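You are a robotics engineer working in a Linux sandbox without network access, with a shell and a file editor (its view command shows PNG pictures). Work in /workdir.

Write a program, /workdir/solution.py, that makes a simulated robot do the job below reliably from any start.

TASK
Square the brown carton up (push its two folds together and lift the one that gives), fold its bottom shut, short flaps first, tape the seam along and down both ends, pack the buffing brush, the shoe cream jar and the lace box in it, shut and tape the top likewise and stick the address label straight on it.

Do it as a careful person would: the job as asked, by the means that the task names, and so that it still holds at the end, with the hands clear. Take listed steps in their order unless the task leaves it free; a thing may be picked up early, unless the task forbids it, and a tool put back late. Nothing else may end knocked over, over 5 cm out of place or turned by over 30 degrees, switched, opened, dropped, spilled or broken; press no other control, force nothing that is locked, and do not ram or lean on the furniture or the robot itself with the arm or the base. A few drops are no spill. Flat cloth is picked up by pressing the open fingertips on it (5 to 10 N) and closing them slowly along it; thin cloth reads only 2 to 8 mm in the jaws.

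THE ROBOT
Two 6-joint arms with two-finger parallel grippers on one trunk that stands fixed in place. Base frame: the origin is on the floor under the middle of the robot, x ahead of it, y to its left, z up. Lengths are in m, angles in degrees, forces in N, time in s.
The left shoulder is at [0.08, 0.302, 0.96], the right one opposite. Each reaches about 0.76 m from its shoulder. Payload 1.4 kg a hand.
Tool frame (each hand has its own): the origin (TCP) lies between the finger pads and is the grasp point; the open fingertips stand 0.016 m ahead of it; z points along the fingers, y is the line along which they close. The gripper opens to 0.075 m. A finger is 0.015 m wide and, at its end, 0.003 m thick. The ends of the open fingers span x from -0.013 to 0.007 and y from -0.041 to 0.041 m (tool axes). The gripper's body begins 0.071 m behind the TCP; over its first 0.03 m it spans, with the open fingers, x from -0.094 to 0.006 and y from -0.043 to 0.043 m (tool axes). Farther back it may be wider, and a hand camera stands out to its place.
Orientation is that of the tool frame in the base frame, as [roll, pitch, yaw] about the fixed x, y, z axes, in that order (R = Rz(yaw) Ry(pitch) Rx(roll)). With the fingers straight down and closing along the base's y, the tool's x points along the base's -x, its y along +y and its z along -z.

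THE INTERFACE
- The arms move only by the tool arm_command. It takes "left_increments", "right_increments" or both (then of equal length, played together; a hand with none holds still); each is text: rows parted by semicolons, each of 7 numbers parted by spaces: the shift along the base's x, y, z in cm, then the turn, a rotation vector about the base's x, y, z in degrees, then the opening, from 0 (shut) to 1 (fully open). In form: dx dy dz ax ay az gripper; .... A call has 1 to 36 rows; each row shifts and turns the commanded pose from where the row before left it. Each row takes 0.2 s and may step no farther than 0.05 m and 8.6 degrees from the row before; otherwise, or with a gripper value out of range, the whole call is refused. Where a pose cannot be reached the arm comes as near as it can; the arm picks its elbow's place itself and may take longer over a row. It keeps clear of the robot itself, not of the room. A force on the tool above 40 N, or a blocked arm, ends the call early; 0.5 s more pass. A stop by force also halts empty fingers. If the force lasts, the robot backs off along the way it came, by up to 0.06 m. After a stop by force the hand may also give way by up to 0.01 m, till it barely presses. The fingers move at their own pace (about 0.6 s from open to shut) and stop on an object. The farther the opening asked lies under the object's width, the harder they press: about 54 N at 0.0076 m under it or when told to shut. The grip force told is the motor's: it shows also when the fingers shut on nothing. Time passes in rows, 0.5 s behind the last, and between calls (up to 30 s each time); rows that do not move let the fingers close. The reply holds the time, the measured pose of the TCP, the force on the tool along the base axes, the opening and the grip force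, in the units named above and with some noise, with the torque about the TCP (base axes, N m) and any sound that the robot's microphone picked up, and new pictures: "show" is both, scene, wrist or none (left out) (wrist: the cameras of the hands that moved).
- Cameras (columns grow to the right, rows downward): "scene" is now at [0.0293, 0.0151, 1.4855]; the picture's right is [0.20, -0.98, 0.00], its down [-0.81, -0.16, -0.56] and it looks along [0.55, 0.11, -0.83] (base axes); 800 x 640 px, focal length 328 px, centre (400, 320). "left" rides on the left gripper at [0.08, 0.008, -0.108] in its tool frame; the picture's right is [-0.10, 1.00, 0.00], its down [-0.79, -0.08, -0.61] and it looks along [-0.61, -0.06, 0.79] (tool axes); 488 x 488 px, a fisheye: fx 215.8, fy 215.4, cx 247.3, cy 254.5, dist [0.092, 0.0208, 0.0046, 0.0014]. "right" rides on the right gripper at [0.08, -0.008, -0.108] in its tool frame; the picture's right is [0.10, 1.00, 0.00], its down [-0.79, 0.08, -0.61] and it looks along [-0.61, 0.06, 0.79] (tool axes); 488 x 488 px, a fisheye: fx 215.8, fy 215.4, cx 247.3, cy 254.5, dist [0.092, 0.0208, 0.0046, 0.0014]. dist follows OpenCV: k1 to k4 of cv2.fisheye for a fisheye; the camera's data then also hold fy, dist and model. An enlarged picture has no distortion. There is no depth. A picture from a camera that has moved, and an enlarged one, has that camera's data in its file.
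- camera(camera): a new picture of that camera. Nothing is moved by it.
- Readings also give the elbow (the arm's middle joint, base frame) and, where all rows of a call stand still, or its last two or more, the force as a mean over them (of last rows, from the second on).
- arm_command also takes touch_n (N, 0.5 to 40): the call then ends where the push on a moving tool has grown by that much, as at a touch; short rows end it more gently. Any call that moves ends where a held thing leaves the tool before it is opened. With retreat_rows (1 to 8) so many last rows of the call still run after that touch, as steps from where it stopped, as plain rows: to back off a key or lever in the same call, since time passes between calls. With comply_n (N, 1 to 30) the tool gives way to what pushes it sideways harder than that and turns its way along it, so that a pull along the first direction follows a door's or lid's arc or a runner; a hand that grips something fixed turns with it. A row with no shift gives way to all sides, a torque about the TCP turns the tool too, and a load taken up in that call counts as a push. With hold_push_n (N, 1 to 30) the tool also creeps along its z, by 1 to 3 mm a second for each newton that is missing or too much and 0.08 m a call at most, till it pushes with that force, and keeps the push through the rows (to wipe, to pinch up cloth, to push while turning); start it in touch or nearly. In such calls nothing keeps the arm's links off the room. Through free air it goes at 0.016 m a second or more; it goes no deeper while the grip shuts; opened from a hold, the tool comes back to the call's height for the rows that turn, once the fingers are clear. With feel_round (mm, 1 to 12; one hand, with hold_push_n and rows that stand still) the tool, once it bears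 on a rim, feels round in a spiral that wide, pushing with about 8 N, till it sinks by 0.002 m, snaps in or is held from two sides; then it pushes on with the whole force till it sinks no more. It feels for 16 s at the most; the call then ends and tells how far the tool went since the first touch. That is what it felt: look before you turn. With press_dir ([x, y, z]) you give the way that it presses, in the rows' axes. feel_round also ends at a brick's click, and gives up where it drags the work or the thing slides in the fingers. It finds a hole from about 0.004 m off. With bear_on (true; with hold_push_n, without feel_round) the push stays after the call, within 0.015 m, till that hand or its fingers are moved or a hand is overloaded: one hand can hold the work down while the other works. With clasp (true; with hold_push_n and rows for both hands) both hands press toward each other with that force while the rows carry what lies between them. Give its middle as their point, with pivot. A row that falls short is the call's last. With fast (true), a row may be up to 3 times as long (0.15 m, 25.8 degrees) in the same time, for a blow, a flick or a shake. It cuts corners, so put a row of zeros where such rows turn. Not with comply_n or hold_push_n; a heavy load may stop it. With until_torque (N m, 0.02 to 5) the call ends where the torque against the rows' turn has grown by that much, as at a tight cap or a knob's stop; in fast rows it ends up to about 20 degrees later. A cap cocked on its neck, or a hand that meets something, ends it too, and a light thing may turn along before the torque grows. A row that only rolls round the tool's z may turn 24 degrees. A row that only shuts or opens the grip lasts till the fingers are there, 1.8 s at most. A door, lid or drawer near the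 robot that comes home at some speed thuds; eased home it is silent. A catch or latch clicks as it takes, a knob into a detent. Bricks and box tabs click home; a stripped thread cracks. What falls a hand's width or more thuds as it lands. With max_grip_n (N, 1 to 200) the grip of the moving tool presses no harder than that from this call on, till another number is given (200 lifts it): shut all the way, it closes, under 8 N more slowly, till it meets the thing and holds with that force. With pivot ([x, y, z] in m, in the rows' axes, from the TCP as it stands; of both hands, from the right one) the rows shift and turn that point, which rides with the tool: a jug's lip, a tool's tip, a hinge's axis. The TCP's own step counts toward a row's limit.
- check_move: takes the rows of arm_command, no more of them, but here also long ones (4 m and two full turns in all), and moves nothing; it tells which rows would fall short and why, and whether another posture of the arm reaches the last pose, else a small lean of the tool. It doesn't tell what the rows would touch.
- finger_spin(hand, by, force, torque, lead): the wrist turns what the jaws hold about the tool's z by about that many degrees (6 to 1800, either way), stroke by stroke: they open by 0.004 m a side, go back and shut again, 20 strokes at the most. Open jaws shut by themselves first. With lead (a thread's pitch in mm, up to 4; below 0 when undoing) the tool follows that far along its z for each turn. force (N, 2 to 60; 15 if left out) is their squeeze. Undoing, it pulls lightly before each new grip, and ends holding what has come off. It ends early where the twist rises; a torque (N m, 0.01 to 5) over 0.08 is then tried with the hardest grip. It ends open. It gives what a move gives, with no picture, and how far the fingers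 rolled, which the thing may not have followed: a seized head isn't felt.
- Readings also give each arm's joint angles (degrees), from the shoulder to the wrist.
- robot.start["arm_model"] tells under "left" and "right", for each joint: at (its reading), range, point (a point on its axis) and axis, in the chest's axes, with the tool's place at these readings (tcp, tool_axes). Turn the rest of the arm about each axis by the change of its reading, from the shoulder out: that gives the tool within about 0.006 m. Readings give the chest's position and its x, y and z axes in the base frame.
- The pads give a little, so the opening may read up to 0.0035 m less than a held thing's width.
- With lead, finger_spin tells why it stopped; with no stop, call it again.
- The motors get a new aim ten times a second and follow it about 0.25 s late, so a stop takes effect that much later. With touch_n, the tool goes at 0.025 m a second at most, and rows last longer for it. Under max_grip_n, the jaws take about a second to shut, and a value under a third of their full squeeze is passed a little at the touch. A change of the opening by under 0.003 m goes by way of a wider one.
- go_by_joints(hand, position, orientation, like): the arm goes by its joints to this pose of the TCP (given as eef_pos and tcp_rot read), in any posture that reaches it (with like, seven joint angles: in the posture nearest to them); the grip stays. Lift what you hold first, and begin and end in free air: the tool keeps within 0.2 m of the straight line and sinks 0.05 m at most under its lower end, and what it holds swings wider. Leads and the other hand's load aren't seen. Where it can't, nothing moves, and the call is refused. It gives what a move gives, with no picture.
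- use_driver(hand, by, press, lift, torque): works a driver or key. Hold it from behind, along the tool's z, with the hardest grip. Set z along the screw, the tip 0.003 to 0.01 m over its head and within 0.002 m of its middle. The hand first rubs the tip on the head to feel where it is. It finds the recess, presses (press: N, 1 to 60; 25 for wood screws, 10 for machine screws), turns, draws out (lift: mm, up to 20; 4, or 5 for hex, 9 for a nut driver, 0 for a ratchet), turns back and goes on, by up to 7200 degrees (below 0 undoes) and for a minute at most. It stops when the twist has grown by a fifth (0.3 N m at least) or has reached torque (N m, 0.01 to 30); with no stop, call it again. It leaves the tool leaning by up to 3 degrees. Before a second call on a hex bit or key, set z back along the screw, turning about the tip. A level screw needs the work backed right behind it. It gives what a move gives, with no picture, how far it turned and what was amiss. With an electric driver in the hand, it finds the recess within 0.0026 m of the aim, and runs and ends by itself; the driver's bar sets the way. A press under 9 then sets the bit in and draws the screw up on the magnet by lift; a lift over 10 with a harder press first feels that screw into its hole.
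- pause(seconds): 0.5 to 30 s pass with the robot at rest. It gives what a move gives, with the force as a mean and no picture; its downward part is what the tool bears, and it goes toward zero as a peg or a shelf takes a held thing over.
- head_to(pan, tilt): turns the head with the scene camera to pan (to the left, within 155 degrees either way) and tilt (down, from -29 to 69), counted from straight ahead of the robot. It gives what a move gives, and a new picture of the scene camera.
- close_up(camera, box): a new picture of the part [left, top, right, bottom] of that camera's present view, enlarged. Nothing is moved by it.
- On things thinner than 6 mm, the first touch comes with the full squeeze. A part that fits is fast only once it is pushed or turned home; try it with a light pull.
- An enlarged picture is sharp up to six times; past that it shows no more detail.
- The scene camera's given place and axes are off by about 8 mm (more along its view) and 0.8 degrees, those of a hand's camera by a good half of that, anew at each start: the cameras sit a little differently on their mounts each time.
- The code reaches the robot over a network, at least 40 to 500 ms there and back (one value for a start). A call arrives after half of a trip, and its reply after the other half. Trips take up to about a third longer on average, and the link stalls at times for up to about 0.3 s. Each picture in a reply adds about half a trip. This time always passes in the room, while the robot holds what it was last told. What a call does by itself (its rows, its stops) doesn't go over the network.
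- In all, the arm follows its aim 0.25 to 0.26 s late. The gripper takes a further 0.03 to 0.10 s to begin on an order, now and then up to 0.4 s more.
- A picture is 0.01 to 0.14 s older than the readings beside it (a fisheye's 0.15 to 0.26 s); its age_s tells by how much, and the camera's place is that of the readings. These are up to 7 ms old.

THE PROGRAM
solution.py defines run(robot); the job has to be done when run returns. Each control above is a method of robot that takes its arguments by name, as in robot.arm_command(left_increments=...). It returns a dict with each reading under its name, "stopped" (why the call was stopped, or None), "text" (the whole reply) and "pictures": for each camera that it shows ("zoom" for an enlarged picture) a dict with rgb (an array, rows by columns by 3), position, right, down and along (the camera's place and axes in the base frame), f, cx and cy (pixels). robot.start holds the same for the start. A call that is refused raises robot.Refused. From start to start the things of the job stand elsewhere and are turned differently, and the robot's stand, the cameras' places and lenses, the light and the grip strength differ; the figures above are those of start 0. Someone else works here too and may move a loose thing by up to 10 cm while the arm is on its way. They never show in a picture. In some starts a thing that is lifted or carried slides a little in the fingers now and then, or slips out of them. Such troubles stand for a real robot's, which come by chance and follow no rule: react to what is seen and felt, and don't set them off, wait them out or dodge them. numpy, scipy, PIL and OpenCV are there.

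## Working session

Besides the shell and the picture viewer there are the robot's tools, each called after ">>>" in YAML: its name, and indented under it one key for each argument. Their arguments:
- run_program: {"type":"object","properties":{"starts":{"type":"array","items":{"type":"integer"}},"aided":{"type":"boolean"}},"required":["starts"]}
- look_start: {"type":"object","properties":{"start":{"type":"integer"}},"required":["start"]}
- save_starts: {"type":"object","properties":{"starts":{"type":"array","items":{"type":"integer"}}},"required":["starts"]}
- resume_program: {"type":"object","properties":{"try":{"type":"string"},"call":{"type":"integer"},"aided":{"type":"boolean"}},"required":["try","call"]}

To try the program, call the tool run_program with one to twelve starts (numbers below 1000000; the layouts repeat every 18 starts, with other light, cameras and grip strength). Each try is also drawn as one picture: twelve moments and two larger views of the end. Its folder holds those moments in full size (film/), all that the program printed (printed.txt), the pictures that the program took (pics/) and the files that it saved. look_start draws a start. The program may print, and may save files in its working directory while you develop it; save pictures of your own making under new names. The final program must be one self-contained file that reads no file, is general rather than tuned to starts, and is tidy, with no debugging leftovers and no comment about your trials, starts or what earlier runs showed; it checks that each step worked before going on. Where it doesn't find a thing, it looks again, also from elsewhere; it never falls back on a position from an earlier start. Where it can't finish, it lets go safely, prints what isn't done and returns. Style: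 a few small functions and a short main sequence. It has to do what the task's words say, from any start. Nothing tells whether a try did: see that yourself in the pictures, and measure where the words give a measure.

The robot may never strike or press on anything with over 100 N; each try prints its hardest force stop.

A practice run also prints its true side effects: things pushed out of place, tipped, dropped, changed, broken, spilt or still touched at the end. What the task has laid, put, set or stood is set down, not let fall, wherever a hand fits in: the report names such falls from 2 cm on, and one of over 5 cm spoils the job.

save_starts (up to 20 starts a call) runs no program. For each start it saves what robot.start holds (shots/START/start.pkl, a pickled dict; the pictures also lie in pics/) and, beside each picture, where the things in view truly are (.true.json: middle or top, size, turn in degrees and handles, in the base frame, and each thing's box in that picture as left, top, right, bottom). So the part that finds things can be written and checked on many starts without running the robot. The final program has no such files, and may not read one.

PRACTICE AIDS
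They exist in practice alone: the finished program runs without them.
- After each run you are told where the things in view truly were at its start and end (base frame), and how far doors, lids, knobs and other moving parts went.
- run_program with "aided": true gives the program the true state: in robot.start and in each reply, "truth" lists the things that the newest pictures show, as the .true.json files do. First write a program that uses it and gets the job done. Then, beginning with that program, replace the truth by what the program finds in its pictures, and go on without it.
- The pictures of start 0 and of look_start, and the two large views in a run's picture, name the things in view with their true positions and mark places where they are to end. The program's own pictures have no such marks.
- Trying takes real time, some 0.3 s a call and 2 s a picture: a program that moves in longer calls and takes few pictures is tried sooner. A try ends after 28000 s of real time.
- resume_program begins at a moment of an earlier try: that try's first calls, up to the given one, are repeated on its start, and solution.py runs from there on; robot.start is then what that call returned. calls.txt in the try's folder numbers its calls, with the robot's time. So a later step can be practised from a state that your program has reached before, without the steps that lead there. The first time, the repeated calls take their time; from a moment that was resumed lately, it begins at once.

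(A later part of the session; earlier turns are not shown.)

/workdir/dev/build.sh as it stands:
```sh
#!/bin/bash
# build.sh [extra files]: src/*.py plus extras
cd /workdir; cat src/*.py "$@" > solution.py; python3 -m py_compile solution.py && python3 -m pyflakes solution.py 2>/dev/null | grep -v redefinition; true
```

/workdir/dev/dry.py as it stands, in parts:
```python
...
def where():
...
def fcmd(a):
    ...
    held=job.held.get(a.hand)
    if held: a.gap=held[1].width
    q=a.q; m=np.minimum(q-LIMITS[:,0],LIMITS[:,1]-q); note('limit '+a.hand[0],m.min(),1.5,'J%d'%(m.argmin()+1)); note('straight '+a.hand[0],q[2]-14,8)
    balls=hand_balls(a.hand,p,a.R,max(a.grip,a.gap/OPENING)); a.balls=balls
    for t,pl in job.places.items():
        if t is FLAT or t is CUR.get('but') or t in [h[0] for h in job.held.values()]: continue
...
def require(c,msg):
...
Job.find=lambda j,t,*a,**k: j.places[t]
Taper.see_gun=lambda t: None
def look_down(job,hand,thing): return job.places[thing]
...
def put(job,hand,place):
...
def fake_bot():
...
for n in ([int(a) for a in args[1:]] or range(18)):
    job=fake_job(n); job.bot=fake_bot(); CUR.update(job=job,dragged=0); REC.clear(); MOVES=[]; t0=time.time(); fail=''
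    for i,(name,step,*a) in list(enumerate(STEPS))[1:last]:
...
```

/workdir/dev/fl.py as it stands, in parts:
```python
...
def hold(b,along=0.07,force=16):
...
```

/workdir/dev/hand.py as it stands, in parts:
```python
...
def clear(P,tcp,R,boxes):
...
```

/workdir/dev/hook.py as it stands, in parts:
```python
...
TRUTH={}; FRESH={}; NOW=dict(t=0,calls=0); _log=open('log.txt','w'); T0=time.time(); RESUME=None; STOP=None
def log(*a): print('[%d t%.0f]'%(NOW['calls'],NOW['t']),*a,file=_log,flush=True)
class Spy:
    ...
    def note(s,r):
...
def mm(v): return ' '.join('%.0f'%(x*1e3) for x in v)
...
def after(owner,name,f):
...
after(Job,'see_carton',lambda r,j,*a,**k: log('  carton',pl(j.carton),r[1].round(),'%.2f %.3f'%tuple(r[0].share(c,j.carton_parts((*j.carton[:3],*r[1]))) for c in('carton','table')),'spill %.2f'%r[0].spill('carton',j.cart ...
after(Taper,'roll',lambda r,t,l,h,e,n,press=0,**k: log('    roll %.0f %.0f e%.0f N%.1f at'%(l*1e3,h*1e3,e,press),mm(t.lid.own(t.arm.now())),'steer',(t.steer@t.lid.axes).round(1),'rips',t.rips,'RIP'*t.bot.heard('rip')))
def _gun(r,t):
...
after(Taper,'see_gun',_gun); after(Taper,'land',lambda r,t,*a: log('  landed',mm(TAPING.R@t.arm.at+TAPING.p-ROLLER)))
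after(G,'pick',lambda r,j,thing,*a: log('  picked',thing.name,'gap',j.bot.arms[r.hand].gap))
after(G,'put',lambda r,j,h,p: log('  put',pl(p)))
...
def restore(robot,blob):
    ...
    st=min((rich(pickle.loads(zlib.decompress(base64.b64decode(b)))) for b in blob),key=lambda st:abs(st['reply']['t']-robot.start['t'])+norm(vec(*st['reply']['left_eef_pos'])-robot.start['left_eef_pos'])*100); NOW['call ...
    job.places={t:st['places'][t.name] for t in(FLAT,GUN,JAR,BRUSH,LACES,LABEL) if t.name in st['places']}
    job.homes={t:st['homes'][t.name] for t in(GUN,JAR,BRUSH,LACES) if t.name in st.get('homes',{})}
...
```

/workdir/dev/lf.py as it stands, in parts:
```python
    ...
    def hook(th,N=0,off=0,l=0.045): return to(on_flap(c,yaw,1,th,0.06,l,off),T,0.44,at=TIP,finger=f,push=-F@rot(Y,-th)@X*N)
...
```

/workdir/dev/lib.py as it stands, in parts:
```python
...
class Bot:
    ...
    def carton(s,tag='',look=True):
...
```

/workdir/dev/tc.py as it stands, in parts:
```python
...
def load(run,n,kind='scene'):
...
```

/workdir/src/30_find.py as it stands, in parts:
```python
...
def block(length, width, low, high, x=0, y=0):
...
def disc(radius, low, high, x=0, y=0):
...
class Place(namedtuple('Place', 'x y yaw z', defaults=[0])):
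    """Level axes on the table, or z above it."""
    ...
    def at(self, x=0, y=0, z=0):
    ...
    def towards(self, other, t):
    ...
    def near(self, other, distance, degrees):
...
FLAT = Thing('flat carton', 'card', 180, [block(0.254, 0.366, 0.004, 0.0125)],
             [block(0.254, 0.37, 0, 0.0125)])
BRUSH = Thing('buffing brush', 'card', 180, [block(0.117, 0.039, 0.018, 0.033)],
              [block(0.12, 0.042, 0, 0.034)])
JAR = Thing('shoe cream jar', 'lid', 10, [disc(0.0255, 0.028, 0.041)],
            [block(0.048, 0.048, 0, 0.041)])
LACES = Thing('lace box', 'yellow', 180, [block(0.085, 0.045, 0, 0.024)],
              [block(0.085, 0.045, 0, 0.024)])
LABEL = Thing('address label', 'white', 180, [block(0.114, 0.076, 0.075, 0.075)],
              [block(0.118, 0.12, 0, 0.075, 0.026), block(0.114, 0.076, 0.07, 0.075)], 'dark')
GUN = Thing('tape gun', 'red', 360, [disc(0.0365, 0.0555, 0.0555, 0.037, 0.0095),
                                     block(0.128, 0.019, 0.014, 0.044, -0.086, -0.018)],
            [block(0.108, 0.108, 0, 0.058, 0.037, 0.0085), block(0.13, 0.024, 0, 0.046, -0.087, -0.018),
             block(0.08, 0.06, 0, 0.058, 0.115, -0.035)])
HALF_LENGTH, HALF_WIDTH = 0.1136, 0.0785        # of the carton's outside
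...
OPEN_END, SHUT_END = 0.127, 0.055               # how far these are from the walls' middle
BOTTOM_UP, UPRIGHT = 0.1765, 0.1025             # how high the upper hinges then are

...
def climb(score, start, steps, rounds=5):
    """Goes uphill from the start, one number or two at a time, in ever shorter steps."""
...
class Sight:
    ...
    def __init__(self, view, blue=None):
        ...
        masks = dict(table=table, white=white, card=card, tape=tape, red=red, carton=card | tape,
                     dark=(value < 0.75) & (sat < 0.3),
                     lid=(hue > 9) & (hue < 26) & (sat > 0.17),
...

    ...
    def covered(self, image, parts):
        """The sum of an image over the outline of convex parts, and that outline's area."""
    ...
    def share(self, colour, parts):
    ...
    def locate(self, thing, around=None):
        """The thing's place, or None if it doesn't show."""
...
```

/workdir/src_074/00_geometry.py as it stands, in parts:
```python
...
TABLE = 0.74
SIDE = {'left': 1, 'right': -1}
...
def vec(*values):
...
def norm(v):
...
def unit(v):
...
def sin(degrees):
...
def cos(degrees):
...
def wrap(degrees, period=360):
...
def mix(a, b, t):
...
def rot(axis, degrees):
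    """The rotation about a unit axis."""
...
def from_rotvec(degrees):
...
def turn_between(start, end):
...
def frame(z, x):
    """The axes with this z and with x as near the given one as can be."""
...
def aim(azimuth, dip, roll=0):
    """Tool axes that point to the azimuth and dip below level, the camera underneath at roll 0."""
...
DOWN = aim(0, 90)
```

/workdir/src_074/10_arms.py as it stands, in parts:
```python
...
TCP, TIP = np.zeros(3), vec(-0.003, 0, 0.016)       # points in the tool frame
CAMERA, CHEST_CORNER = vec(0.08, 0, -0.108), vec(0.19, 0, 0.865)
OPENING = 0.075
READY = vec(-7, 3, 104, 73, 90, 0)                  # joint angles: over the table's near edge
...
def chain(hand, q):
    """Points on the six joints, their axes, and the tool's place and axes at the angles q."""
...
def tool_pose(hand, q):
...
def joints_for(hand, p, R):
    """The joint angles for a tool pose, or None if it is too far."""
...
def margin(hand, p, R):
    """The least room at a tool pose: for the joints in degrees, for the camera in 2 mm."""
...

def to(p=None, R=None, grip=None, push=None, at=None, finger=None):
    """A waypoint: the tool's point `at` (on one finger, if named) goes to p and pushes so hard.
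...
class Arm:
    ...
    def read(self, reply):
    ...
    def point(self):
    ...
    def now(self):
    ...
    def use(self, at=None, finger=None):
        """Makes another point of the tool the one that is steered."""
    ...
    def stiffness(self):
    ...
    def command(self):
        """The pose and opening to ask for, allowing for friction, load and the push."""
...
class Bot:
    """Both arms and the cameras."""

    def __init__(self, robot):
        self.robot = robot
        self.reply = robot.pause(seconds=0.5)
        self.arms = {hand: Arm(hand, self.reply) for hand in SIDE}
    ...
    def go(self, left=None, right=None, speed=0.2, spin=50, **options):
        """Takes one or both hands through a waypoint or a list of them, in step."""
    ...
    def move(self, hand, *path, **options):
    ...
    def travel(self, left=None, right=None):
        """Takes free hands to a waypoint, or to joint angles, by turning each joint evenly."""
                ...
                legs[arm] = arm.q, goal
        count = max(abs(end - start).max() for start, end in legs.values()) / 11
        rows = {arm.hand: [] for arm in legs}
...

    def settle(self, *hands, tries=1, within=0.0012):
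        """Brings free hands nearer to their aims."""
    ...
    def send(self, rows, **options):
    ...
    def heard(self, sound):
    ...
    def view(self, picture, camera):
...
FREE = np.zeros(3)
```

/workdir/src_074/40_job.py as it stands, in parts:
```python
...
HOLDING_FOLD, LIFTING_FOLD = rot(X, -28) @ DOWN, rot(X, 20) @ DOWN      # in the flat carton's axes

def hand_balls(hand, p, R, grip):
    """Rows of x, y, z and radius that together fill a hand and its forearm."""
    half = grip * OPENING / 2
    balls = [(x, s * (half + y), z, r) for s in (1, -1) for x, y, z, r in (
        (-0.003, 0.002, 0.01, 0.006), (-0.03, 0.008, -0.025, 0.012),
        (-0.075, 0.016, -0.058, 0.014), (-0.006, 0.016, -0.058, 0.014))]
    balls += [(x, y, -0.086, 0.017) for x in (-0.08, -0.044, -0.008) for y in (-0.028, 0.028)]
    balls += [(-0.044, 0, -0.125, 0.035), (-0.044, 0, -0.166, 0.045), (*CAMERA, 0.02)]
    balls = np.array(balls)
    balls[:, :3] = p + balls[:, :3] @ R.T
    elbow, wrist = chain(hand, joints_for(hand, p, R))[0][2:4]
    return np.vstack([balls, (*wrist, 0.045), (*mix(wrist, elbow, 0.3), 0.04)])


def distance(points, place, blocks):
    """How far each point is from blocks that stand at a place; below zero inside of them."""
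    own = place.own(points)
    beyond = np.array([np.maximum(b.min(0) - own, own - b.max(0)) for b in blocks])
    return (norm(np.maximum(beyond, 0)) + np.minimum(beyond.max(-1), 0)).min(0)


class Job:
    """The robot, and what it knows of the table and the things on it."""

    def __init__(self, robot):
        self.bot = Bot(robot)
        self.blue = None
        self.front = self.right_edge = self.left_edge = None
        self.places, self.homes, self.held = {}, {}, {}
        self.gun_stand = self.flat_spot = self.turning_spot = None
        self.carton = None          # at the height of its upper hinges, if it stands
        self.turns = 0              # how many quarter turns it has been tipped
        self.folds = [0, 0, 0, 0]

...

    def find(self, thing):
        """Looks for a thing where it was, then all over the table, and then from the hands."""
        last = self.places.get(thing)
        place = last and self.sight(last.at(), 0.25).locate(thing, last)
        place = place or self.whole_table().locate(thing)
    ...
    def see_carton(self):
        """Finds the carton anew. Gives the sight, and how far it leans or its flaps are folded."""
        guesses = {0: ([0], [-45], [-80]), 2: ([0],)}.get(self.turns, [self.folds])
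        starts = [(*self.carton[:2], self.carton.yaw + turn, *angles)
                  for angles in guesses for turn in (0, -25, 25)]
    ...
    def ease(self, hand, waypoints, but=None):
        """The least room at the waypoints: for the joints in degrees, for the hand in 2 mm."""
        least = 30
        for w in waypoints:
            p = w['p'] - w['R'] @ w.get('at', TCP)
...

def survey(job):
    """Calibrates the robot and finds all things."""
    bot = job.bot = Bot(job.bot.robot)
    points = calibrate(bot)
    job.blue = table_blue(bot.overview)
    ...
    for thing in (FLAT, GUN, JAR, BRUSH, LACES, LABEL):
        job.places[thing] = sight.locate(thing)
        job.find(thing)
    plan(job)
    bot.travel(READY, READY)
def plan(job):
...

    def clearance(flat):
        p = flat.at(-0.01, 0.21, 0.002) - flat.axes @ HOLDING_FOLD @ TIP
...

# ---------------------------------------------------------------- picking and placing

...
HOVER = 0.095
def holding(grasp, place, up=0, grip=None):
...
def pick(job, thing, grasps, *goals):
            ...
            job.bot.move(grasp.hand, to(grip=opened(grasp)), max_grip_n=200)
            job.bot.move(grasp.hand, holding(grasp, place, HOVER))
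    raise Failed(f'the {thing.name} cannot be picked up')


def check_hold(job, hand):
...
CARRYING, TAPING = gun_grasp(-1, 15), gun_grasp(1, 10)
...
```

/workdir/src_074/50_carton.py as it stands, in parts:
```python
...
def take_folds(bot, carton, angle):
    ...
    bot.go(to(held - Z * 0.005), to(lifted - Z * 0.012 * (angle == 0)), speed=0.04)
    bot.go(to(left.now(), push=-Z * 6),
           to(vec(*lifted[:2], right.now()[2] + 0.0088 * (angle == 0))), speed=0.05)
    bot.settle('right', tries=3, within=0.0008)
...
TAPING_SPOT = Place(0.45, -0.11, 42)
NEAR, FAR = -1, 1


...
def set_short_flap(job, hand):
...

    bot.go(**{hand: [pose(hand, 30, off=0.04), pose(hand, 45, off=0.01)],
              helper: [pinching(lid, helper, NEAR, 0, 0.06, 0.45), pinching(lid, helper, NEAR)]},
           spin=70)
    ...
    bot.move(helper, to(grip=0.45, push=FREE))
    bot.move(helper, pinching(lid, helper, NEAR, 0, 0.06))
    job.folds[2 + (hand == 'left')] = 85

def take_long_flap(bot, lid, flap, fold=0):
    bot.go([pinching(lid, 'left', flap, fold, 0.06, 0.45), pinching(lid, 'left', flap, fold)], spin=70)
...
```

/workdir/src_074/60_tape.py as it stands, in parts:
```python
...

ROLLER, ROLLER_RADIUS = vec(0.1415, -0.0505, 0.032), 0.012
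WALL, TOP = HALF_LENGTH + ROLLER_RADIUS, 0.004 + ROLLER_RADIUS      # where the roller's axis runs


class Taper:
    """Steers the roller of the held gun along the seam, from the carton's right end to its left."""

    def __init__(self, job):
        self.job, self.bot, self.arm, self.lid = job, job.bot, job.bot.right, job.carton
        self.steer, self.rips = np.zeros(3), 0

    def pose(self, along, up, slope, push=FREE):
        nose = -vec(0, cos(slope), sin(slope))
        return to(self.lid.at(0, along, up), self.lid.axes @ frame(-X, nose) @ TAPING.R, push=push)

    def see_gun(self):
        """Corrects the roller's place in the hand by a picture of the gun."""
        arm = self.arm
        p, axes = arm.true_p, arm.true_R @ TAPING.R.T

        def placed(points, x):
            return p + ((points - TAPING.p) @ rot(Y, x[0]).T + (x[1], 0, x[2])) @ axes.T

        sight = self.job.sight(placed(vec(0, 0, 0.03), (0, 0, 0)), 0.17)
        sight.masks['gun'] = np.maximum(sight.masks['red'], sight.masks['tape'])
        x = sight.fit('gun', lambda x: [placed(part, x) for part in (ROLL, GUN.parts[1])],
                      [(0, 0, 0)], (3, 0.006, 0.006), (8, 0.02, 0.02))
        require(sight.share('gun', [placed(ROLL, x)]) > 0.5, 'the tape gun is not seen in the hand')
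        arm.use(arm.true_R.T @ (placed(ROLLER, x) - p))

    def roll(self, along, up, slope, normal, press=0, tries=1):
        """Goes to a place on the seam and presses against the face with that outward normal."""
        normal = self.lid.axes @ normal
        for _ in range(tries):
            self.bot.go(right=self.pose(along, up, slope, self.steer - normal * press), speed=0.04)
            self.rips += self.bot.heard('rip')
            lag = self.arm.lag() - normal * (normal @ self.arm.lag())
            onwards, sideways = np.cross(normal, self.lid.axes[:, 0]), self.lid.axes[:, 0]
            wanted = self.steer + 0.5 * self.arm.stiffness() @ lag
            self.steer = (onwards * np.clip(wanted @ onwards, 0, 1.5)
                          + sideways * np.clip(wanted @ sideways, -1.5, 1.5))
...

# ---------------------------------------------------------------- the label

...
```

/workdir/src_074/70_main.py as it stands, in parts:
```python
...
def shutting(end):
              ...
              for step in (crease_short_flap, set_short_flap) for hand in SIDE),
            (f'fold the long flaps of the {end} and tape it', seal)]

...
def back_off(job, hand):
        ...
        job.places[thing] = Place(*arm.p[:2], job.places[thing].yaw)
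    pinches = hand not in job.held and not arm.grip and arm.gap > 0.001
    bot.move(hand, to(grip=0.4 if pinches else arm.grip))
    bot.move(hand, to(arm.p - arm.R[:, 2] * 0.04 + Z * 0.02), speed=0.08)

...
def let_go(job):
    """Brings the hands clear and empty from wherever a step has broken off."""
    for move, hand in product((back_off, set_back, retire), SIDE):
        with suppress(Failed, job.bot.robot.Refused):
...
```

View /workdir/v/a.png

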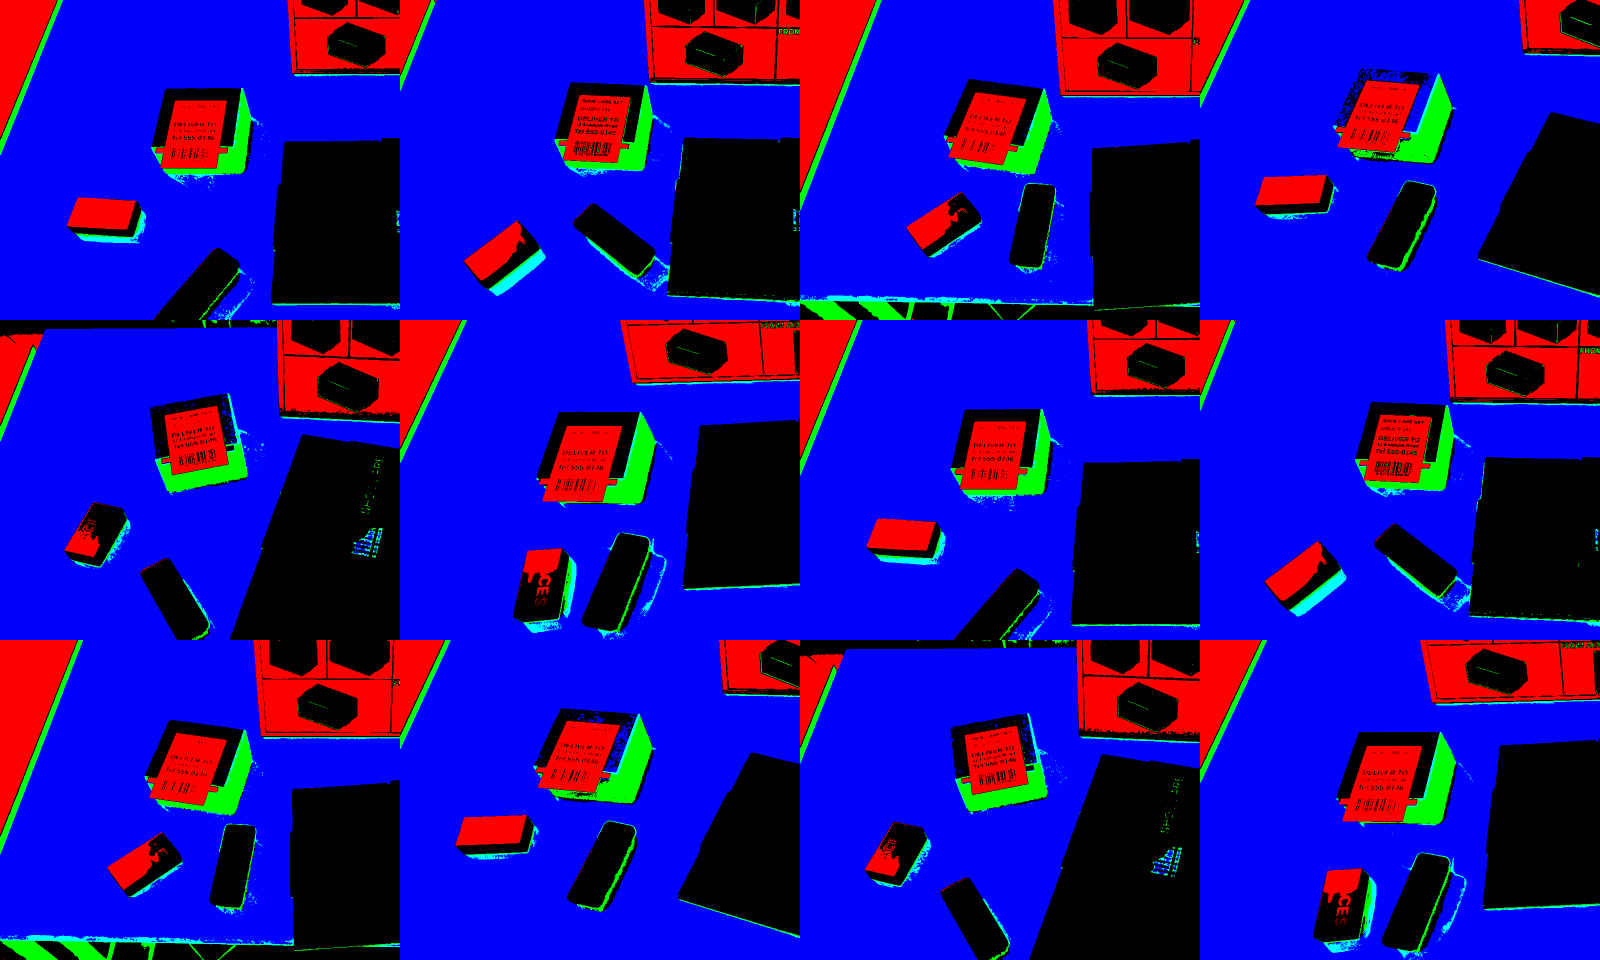

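```bash
cd /workdir; cat > dev/ed.py <<'E'
def sub(f,a,b,n=1):
    import glob
    f=glob.glob('/workdir/src/%s*'%f)[0]
    s=open(f).read(); assert s.count(a)>=1,(f,a); assert n==0 or s.count(a)==n,(f,a,s.count(a)); open(f,'w').write(s.replace(a,b))
def between(f,a,b,new):
    import glob
    f=glob.glob('/workdir/src/%s*'%f)[0]
    s=open(f).read(); i=s.index(a); j=s.index(b,i) if b else len(s); open(f,'w').write(s[:i]+new+s[j:])
E
python3 - <<'E'
exec(open('/workdir/dev/ed.py').read())
sub('30',"dark=(value < 0.75) & (sat < 0.3),","grey=(sat < 0.25) & ~white & ~table,")
sub('30',"'dark')","'grey')")
# ---- clearance in the bot
between('40','def hand_balls(','class Job:','')
sub('10','''def to(p=None''','''def hand_balls(hand, p, R, grip):
    """Rows of x, y, z and radius that together fill a hand and its forearm."""
    half = grip * OPENING / 2
    balls = [(x, s * (half + y), z, r) for s in (1, -1) for x, y, z, r in (
        (-0.003, 0.002, 0.01, 0.006), (-0.03, 0.008, -0.025, 0.012),
        (-0.075, 0.016, -0.058, 0.014), (-0.006, 0.016, -0.058, 0.014))]
    balls += [(x, y, -0.086, 0.017) for x in (-0.08, -0.044, -0.008) for y in (-0.028, 0.028)]
    balls += [(-0.044, 0, -0.125, 0.035), (-0.044, 0, -0.166, 0.045), (*CAMERA, 0.02)]
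    balls = np.array(balls)
    balls[:, :3] = p + balls[:, :3] @ R.T
    elbow, wrist = chain(hand, joints_for(hand, p, R))[0][2:4]
    return np.vstack([balls, (*wrist, 0.045), (*mix(wrist, elbow, 0.3), 0.04)])


def distance(points, place, blocks):
    """How far each point is from blocks that stand at a place; below zero inside of them."""
    own = place.own(points)
    beyond = np.array([np.maximum(b.min(0) - own, own - b.max(0)) for b in blocks])
    return (norm(np.maximum(beyond, 0)) + np.minimum(beyond.max(-1), 0)).min(0)


def clearance(balls, places):
    """The least gap between balls and the things that stand at these places."""
    return min(((distance(balls[:, :3], place, thing.bulk) - balls[:, 3]).min()
                for thing, place in places.items()), default=1)


def to(p=None''')
sub('10','''    def __init__(self, robot):
        self.robot = robot
''','''    def __init__(self, robot, places):
        self.robot, self.places = robot, places
''')
between('10','''        count = max(abs(end - start).max()''','    def settle(','''        count = int(max(abs(end - start).max() for start, end in legs.values()) / 11) + 2
        rows = {arm.hand: [] for arm in legs}
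        for arm, (start, end) in legs.items():
            for p, arm.R in self.hopping(arm, np.linspace(start, end, count)):
                arm.p, arm.push = p + arm.R @ arm.point(), FREE
                rows[arm.hand].append(arm.command())
        self.send(rows)

    def hopping(self, arm, postures):
        """The tool's poses after the first, raised where the arm would come too near a thing."""
        poses = [arm.pose(q) for q in postures]
        balls = [hand_balls(arm.hand, *tool_pose(arm.hand, q), arm.grip) for q in postures]
        gaps = [clearance(some, self.places) for some in balls]
        enough = min(0.02, gaps[0], gaps[-1])
        rises = vec(*(next((up for up in np.arange(0, 0.07, 0.01) if gap >= enough
                            or clearance(some + (0, 0, up, 0), self.places) >= enough), 0)
                      for some, gap in zip(balls, gaps)))
        steps = np.arange(len(poses))
        rises = (rises - 0.015 * abs(steps - steps[:, None])).max(1)
        return [(p + Z * rise, R) for (p, R), rise in zip(poses, rises)][1:] + poses[-1:]

''')
sub('40','''        self.bot = Bot(robot)
        self.blue = None
        self.front = self.right_edge = self.left_edge = None
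        self.places, self.homes, self.held = {}, {}, {}
''','''        self.places, self.homes, self.held = {}, {}, {}
        self.bot = Bot(robot, self.places)
        self.blue = None
        self.front = self.right_edge = self.left_edge = None
''')
between('40','''        least = 30
''','def survey(','''        least, others = 30, {thing: at for thing, at in self.places.items() if thing is not but}
        for w in waypoints:
            p = w['p'] - w['R'] @ w.get('at', TCP)
            least = min(least, margin(hand, p, w['R']))
            if least > 0:
                balls = hand_balls(hand, p, w['R'], w.get('grip', 1))
                gap = min(clearance(balls, others), *(balls[:, 2] - balls[:, 3] - TABLE + 0.015))
                least = min(least, np.logaddexp(0, 500 * gap))
        return least


''')
sub('40','''    bot = job.bot = Bot(job.bot.robot)
''','''    job.places.clear()
    bot = job.bot = Bot(job.bot.robot, job.places)
''')
sub('40','''        job.places[thing] = sight.locate(thing)
        job.find(thing)
''','''        job.find(thing, sight.locate(thing))
''')
sub('40','''    def find(self, thing):''','''    def find(self, thing, last=None):''')
sub('40','''        last = self.places.get(thing)
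''','''        last = last or self.places.get(thing)
''')
between('40','''    def clearance(flat):''','''# ---------------------------------------------------------------- picking''','''    def gap(flat):
        p = flat.at(-0.01, 0.21, 0.002) - flat.axes @ HOLDING_FOLD @ TIP
        balls = hand_balls('left', p, flat.axes @ HOLDING_FOLD, 0)
        return min(clearance(balls, {LABEL: job.places[LABEL]}), 0.012)

    job.flat_spot = max((Place(x, max(y, job.gun_stand.y + 0.385), yaw) for yaw in (0, 4, 8, 12)
                         for y in (-0.05, -0.065, -0.08, -0.095)), key=gap)


''')
sub('40','''            job.bot.move(grasp.hand, holding(grasp, place, HOVER))
''','''            job.bot.move(grasp.hand, holding(grasp, place, HOVER))
            if 'reach' in str(failure):
                grasps = [other for other in grasps if other is not grasp] or grasps
''')
sub('40','''        guesses = {0: ([0], [-45], [-80]), 2: ([0],)}.get(self.turns, [self.folds])
''','''        sprung = [[*np.minimum(self.folds[:2], SPRUNG), *self.folds[2:]]] * (max(self.folds) == 90)
        guesses = {0: ([0], [-45], [-80]), 2: ([0],)}.get(self.turns, [*sprung, self.folds])
''')
sub('30','''BOTTOM_UP, UPRIGHT''','''SPRUNG = 53                                     # the fold of a long flap that was shut and let go
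BOTTOM_UP, UPRIGHT''')
# ---- folds
sub('50','''    bot.go(to(left.now(), push=-Z * 6),
''','''    require(left.now()[2] < TABLE + 0.012, 'the left hand does not get down beside the carton')
    bot.go(to(left.now(), push=-Z * 6),
''')
sub('50','[pose(hand, 30, off=0.04), pose(hand, 45, off=0.01)]','[pose(hand, 30, off=0.06), pose(hand, 45, off=0.01)]')
sub('50','pinching(lid, helper, NEAR, 0, 0.06, 0.45)','pinching(lid, helper, NEAR, 0, 0.08, 0.45)')
sub('50','bot.move(helper, pinching(lid, helper, NEAR, 0, 0.06))','bot.move(helper, pinching(lid, helper, NEAR, 0, 0.09))')
between('50','def take_long_flap(',None,'''def take_long_flap(job, flap):
    bot, lid, fold = job.bot, job.carton, job.folds[flap == FAR]
    bot.go([pinching(lid, 'left', flap, fold, 0.08, 0.45), pinching(lid, 'left', flap, fold)],
           spin=70)
    bot.settle('left')
    bot.go(to(grip=0))


def crease_long_flap(job, flap, down):
    """Bends the long flap that the left hand pinches inwards, and lets it go."""
    bot, lid = job.bot, job.carton
    bot.go([pinching(lid, 'left', flap, fold, push=-Z * down) for fold in (0, 15, 30, 42)], spin=20)
    bot.go(pinching(lid, 'left', flap, 21), spin=30)
    bot.go(to(grip=0.4))
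    bot.go(pinching(lid, 'left', flap, 21, 0.08), speed=0.1)
    job.folds[flap == FAR] = 19
    job.see_carton()


def bring_to_taping(job):
    """Draws the carton by its near long flap to where it is taped, and creases that flap."""
    bot = job.bot
    job.see_carton()
    start, goal = job.carton, TAPING_SPOT._replace(z=job.carton.z)
    bot.go(right=to(RIGHT_AWAY, aim(20, 60), 0, at=TIP), spin=70)
    take_long_flap(job, NEAR)
    bot.go([pinching(start.towards(goal, t), 'left', NEAR) for t in (0.33, 0.66, 1)], speed=0.08,
           spin=20)
    bot.settle('left')
    job.carton = goal
    crease_long_flap(job, NEAR, 7)
    require(job.carton.near(goal, 0.025, 10), 'the carton has not come along')


def shut_long_flaps(job):
    """Presses both long flaps down; the left hand then keeps them shut."""
    bot, folds, fresh = job.bot, (30, 45, 60, 75, 90), job.folds[1] == 0

    def need(fold):
        return np.interp(fold, (18, 45, 60, 90), (0, 5, 6.3, 8)) * (1 if fresh else fold / 90)

    def pressing(fold, press=0, off=0, back=0):
        lid = job.carton
        return to(on_long_flap(lid, NEAR, fold, 0.058, -0.08 - back, off), lid.axes @ aim(0, 55), 0,
                  lid.axes @ rot(Y, fold) @ X * press, at=TIP)

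    def hooking(fold, press=0, off=0, along=0.045):
        lid = job.carton
        return to(on_long_flap(lid, FAR, fold, 0.06, along, off), lid.axes @ aim(-90, 52), 0.44,
                  -lid.axes @ rot(Y, -fold) @ X * press, at=TIP, finger=1)

    job.see_carton()
    if fresh:
        take_long_flap(job, FAR)
    elif not job.carton.near(TAPING_SPOT, 0.03, 10):
        slide(job, TAPING_SPOT)
    bot.go(right=[to(RIGHT_AWAY, aim(20, 60), 0, at=TIP), pressing(15, 0, 0.04, 0.08),
                  pressing(15, 0, 0.012)], spin=70)
    bot.settle('right')
    backing = [to(push=-job.carton.axes[:, 0] * 0.7 * need(fold) * cos(fold)) for fold in folds]
    job.folds[0] = 90
    bot.go(backing if fresh else None,
           [*(pressing(fold, need(fold)) for fold in folds), pressing(90, 11)], speed=0.05)
    require(job.carton.own(bot.right.now())[2] < 0.02, 'the near long flap does not shut')
    if fresh:
        crease_long_flap(job, FAR, 4)
    bot.go([hooking(15, 0, 0.012, 0.15), hooking(15, 0, 0.012)], spin=70)
    bot.settle('left')
    job.folds = [90] * 4
    bot.go([hooking(fold, need(fold)) for fold in folds], speed=0.05)
    bot.go(to(at=TIP, push=-Z * 14))
    require(job.carton.own(bot.left.now())[2] < 0.02, 'the far long flap does not shut')
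    bot.go(right=[pressing(90), pressing(90, 0, 0.08), to(RIGHT_AWAY, DOWN, 1, at=TCP)], spin=70)
''')
sub('50','''NEAR, FAR = -1, 1
''','''RIGHT_AWAY = vec(0.35, -0.33, 1)
NEAR, FAR = -1, 1
''')
between('60','''ROLLER, ROLLER_RADIUS''','''# ---------------------------------------------------------------- the label''','''ROLLER, ROLLER_RADIUS = vec(0.1415, -0.0505, 0.032), 0.012
WALL, TOP = HALF_LENGTH + ROLLER_RADIUS, 0.004 + ROLLER_RADIUS      # where the roller's axis runs
ROLL = disc(0.054, 0.008, 0.056, 0.037, 0.0095)
ROLL_FACE = ROLL[1::2]
TAPE_ON_GUN = [ROLL[ROLL[:, 0] > 0.02], ROLL_FACE, disc(0.0125, 0.008, 0.056, *ROLLER[:2]),
               np.array([(x, y, z) for x, y in ((0.072, 0.0495), (0.1335, -0.0595), ROLLER[:2])
                         for z in (0.008, 0.056)])]
GUN_LIFTED = to(vec(0.42, -0.4, 0.91), rot(Z, -140) @ TAPING.R, at=TCP)


class Taper:
    """Steers the roller of the held gun along the seam, from the carton's right end to its left.

    The roller's place is told by how far along the seam and how far up it is, and the gun's slope.
    """

    def __init__(self, job):
        self.job, self.bot, self.arm = job, job.bot, job.bot.right
        self.hold = TAPING.R            # the tool's axes in the gun's
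        self.steer, self.ray, self.place, self.rips = FREE, None, (-0.2, 0.03, 88), 0

    def pose(self, along, up, slope, push=FREE):
        lid, nose = self.job.carton, -vec(0, cos(slope), sin(slope))
        return to(lid.at(0, along, up), lid.axes @ frame(-X, nose) @ self.hold, push=push)

    def fly(self, *way, speed=0.04):
        """Takes the roller through the air."""
        self.steer, self.place = FREE, way[-1]
        self.bot.go(right=[self.pose(*place) for place in way], speed=speed)
        self.bot.settle('right')

    def correct(self, shift):
        """Takes the roller to be so far from where it was thought to be."""
        self.arm.use(self.arm.at + self.arm.true_R.T @ shift)

    def see_gun(self, spread=6):
        """Corrects the roller's place and the gun's tilt in the fingers by a picture."""
        roller, axes = self.arm.now(), self.arm.true_R @ self.hold.T
        sight = self.job.sight(roller - 0.06 * axes[:, 0], 0.13)
        self.ray = unit(roller - sight.view.position)
        across = frame(self.ray, Z)[:, :2]
        orange = (sight.masks['tape'] + sight.masks['carton']) / 2 - 0.45
        evidence = orange - 0.5 * sight.masks['table']

        def placed(parts, x):
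            return [roller + across @ x[:2] + (part - ROLLER) @ (axes @ rot(Y, x[2])).T
                    for part in parts]

        def score(x):
            return (sight.covered(evidence, placed(TAPE_ON_GUN, x))[0] - 200 * (x[2] / spread) ** 2
                    - 2 * sight.covered(orange, placed([ROLL_FACE], x))[0])

        x = max((climb(score, (*shift, 0), (0.005, 0.005, 2))
                 for shift in product((-0.01, 0.01), repeat=2)), key=score)
        require(sight.share('carton', placed(TAPE_ON_GUN, x)) > 0.5, 'the tape gun is not seen')
        self.correct(across @ x[:2])
        self.hold = rot(Y, -x[2]) @ self.hold

    def roll(self, place, normal, press=0, tries=1):
        """Goes to a place on the seam and presses against the face with that outward normal."""
        axes, self.place = self.job.carton.axes, place
        normal, sideways = axes @ normal, axes[:, 0]
        onwards = np.cross(normal, sideways)
        for _ in range(tries):
            self.bot.go(right=self.pose(*place, self.steer - normal * press), speed=0.04)
            self.rips += self.bot.heard('rip')
            lag = self.arm.lag() - normal * (normal @ self.arm.lag())
            wanted = self.steer + 0.5 * self.arm.stiffness() @ lag
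            self.steer = (onwards * np.clip(wanted @ onwards, -0.5, 1.5)
                          + sideways * np.clip(wanted @ sideways, -1.5, 1.5))
            if norm(lag) < 0.005:
                break
        check_hold(self.job, 'right')
        require(norm(self.arm.lag()) < 0.03, 'the roller has left its way')

    def touch(self, place, normal, way=None):
        """Sets the roller lightly on a face, and corrects its place, along the way, by that."""
        outwards = self.job.carton.axes @ normal
        way = outwards if way is None else way / (way @ outwards)
        self.roll(place, normal)
        self.roll(place, normal, 1.8)
        self.correct(way * np.clip(outwards @ self.arm.lag(), -0.01, 0.01))
        self.roll(place, normal, 1.8)
        self.roll(place, normal, 3.2, tries=2)

    def run(self, end, normal, press):
        """Rolls on to a place in short steps."""
        start, end = vec(*self.place), vec(*end)
        for t in np.linspace(0, 1, int(norm((end - start)[:2]) / 0.011) + 2):
            self.roll(mix(start, end, t), normal, press, tries=2)


def lay_tape(job, taper):
    """Rolls the tape up the right end, along the seam and down the left end."""
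    bot, lid = job.bot, job.carton
    holding_R, spot = lid.axes @ aim(-133, 26), lid.at(0.055, 0.02, 0.004)
    taper.fly((-0.175, -0.03, 88), speed=0.1)
    taper.see_gun()
    taper.fly((-0.145, -0.05, 88))
    taper.touch((-WALL, -0.05, 88), -Y, taper.ray)
    taper.run((-WALL, -0.009, 88), -Y, 4.5)
    require(taper.rips, 'the tape does not stick')
    taper.fly((-WALL - 0.002, 0.004, 88), (-0.122, 0.022, 88), (-0.099, 0.023, 88))
    taper.touch((-0.099, TOP, 88), Z)
    taper.run((-0.04, TOP, 88), Z, 6)
    bot.go(to(push=FREE), speed=0.05)
    bot.go([to(bot.left.p + lid.axes @ vec(0, 0.03, 0.02)),
            to(spot + Z * 0.02 - holding_R[:, 2] * 0.06, holding_R, 0, at=TIP)], spin=60)
    taper.run((-0.01, TOP, 82), Z, 6)
    taper.run((0.075, TOP, 40), Z, 6)
    bot.go([to(spot + Z * 0.012), to(spot), to(push=-Z * 12)], speed=0.06)
    taper.roll((0.075, TOP, 36), Z, 1.8)
    taper.see_gun(spread=1)
    taper.touch((0.075, TOP, 36), Z, taper.ray)
    taper.run((0.102, TOP, 36), Z, 5.5)
    taper.fly((0.106, TOP, 36), (0.12, 0.02, 36), (0.133, 0.004, 36), (0.132, -0.008, 36))
    bot.go(to(push=lid.axes[:, 1] * 1.5 - Z * 11.5))
    taper.touch((WALL, -0.008, 36), Y)
    taper.run((WALL, -0.055, 36), Y, 4.5)
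    taper.fly((WALL, -0.05, 36))


def cut_tape(job, taper):
    """Takes the left hand away and draws the gun off the carton, which cuts the tape."""
    bot, left = job.bot, job.bot.left
    along, up, slope = taper.place
    taper.fly(taper.place)
    bot.go([to(push=FREE, at=TIP), to(left.now() + Z * 0.03 - left.R[:, 2] * 0.08),
            to(vec(0.42, 0.25, 0.97), aim(-40, 60))], spin=60)
    if along > 0.11:
        taper.fly((WALL + 0.002, up, 60), (0.14, -0.04, 60), (0.16, -0.02, 60), (0.17, 0, 60),
                  (0.17, 0.06, 62))
    else:
        taper.fly((along - 0.005, 0.08, max(slope, 60)))
    bot.go(right=[taper.pose(min(along, 0), 0.08, 80), taper.pose(-0.2, 0.08, 88)])


def tape(job):
    """Tapes the seam that the left hand holds shut, and down both ends."""
    bot, taper = job.bot, Taper(job)
    job.see_carton()
    pick(job, GUN, [TAPING])
    bot.right.load = 4, bot.right.load[1]
    upright = to(job.carton.at(-0.05, -0.23, 0.19), taper.pose(*taper.place)['R'])
    bot.go(right=[GUN_LIFTED, upright], spin=40)
    bot.right.use(TAPING.R.T @ (ROLLER - TAPING.p))
    try:
        taper.fly(taper.place, speed=0.2)
        job.see_carton()
        lay_tape(job, taper)
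    finally:
        cut_tape(job, taper)
        bot.go(right=GUN_LIFTED, spin=40)
        put(job, 'right', job.gun_stand)
    bot.travel(READY, READY)
    job.see_carton()


def seal(job):
    shut_long_flaps(job)
    tape(job)


''')
sub('70',"""            (f'fold the long flaps of the {end} and tape it', seal)]""","""            (f'fold the long flaps of the {end}', bring_to_taping),
            (f'tape the {end}', seal)]""")
sub('70','''    pinches = hand not in job.held and not arm.grip and arm.gap > 0.001
    bot.move(hand, to(grip=0.4 if pinches else arm.grip))
''','''    bot.move(hand, to(grip=0 if hand in job.held else max(arm.grip, 0.4)))
''')
sub('70','product((back_off, set_back, retire), SIDE)',"product((back_off, set_back, retire), ('right', 'left'))")
E
python3 - <<'E'
s=open('/workdir/dev/hook.py').read()
s=s.replace("job.places={t:st['places'][t.name] for t in(FLAT,GUN,JAR,BRUSH,LACES,LABEL) if t.name in st['places']}","job.places.update({t:st['places'][t.name] for t in(FLAT,GUN,JAR,BRUSH,LACES,LABEL) if t.name in st['places']})")
i=s.index("after(Taper,'roll'"); j=s.index("after(G,'pick'")
s=s[:i]+'''after(Taper,'roll',lambda r,t,q,n,press=0,**k: log('    roll %.0f %.0f e%.0f N%.1f at'%(q[0]*1e3,q[1]*1e3,q[2],press),mm(t.job.carton.own(t.arm.now())),'steer',(t.steer@t.job.carton.axes).round(1),'rips',t.rips,'RIP'*t.bot.heard('rip')))
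def _gun(r,t,*a,**k):
    lid=t.job.carton
    if a and TRUTH: t.bot.robot.camera(camera='scene')
    g=FRESH.get('red tape gun'); s=''
    if g:
        c=TRUTH['brown carton']; yaw=wrap(c['yaw']+90,180); p=vec(*c['centre']); p=p+rot(Z,yaw)@X*0.0765*(1 if p[2]>0.83 else -1); tl=Place(p[0],p[1],yaw,lid.z)
        Gm=t.arm.true_R@t.hold.T; hd=vec(*g['handles'][0])-g['centre']; w=np.cross(unit(Gm@vec(-0.097,-0.018,0)),unit(hd)); s='true '+mm(tl.own(g['centre']+from_rotvec(np.degrees(w))@Gm@(ROLLER-Z*0.029)))+' tilt %s'%(np.degrees(w)@Gm).round(1)
    log('  gun' if not a else '  touched',mm(TAPING.R@t.arm.at+TAPING.p-ROLLER),'pitch %.1f'%turn_between(t.hold,TAPING.R)[1],'now',mm(lid.own(t.arm.now())),s)
after(Taper,'see_gun',_gun); after(Taper,'touch',_gun)
'''+s[j:]
open('/workdir/dev/hook.py','w').write(s)
s=open('/workdir/dev/dry.py').read()
s=s.replace("Taper.see_gun=lambda t: None","Taper.see_gun=lambda t,**k: setattr(t,'ray',unit(vec(.6,-.3,-.7)))").replace("job.bot=fake_bot();","job.bot=fake_bot(); job.bot.places=job.places;")
s=s.replace("    if held:\n        th,g=held; R=a.R@g.R.T; pts=p+(np.vstack(th.bulk)-g.p)@R.T\n","    if held:\n        th,g=held; R=a.R@g.R.T; pts=p+(np.vstack(th.bulk)-g.p)@R.T\n        if th is GUN and job.carton and job.turns%2 and where().startswith(('tape','put','cut','hover','take')): note('gun-carton',1000*distance(pts,job.carton._replace(z=0),[block(2*HALF_WIDTH,2*HALF_LENGTH,0,job.carton.z)]).min(),30)\n")
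open('/workdir/dev/dry.py','w').write(s)
E
time python3 dev/dry.py 1:99 7 13 3 2>&1 | cut -c1-220
```

```text
7 flat 360 -50 jar>(415 -390 -2) gun>(495 -480 -105) brush>(295 480 -11) box>(280 375 95) 7s 
13 flat 360 -50 gun>(495 -480 -105) brush>(445 360 -8) box>(325 375 -106) 6s 
3 flat 406 -50 jar>(430 -360 -4) gun>(495 -480 -105) brush>(400 390 -74) 5s 
('square the carton up', 'flat-label', 'drag_flat:23<square_up') 13:-6
('tape the bottom', 'near r jar', 'take:175<pick') 3:5b1
('tape the bottom', 'near r jar', 'release:213<put') 3:4b1
real	0m18.774s
user	0m18.458s
sys	0m0.131s
```

```bash
cd /workdir; dev/build.sh dev/hook.py
```

```text
(no output)
```

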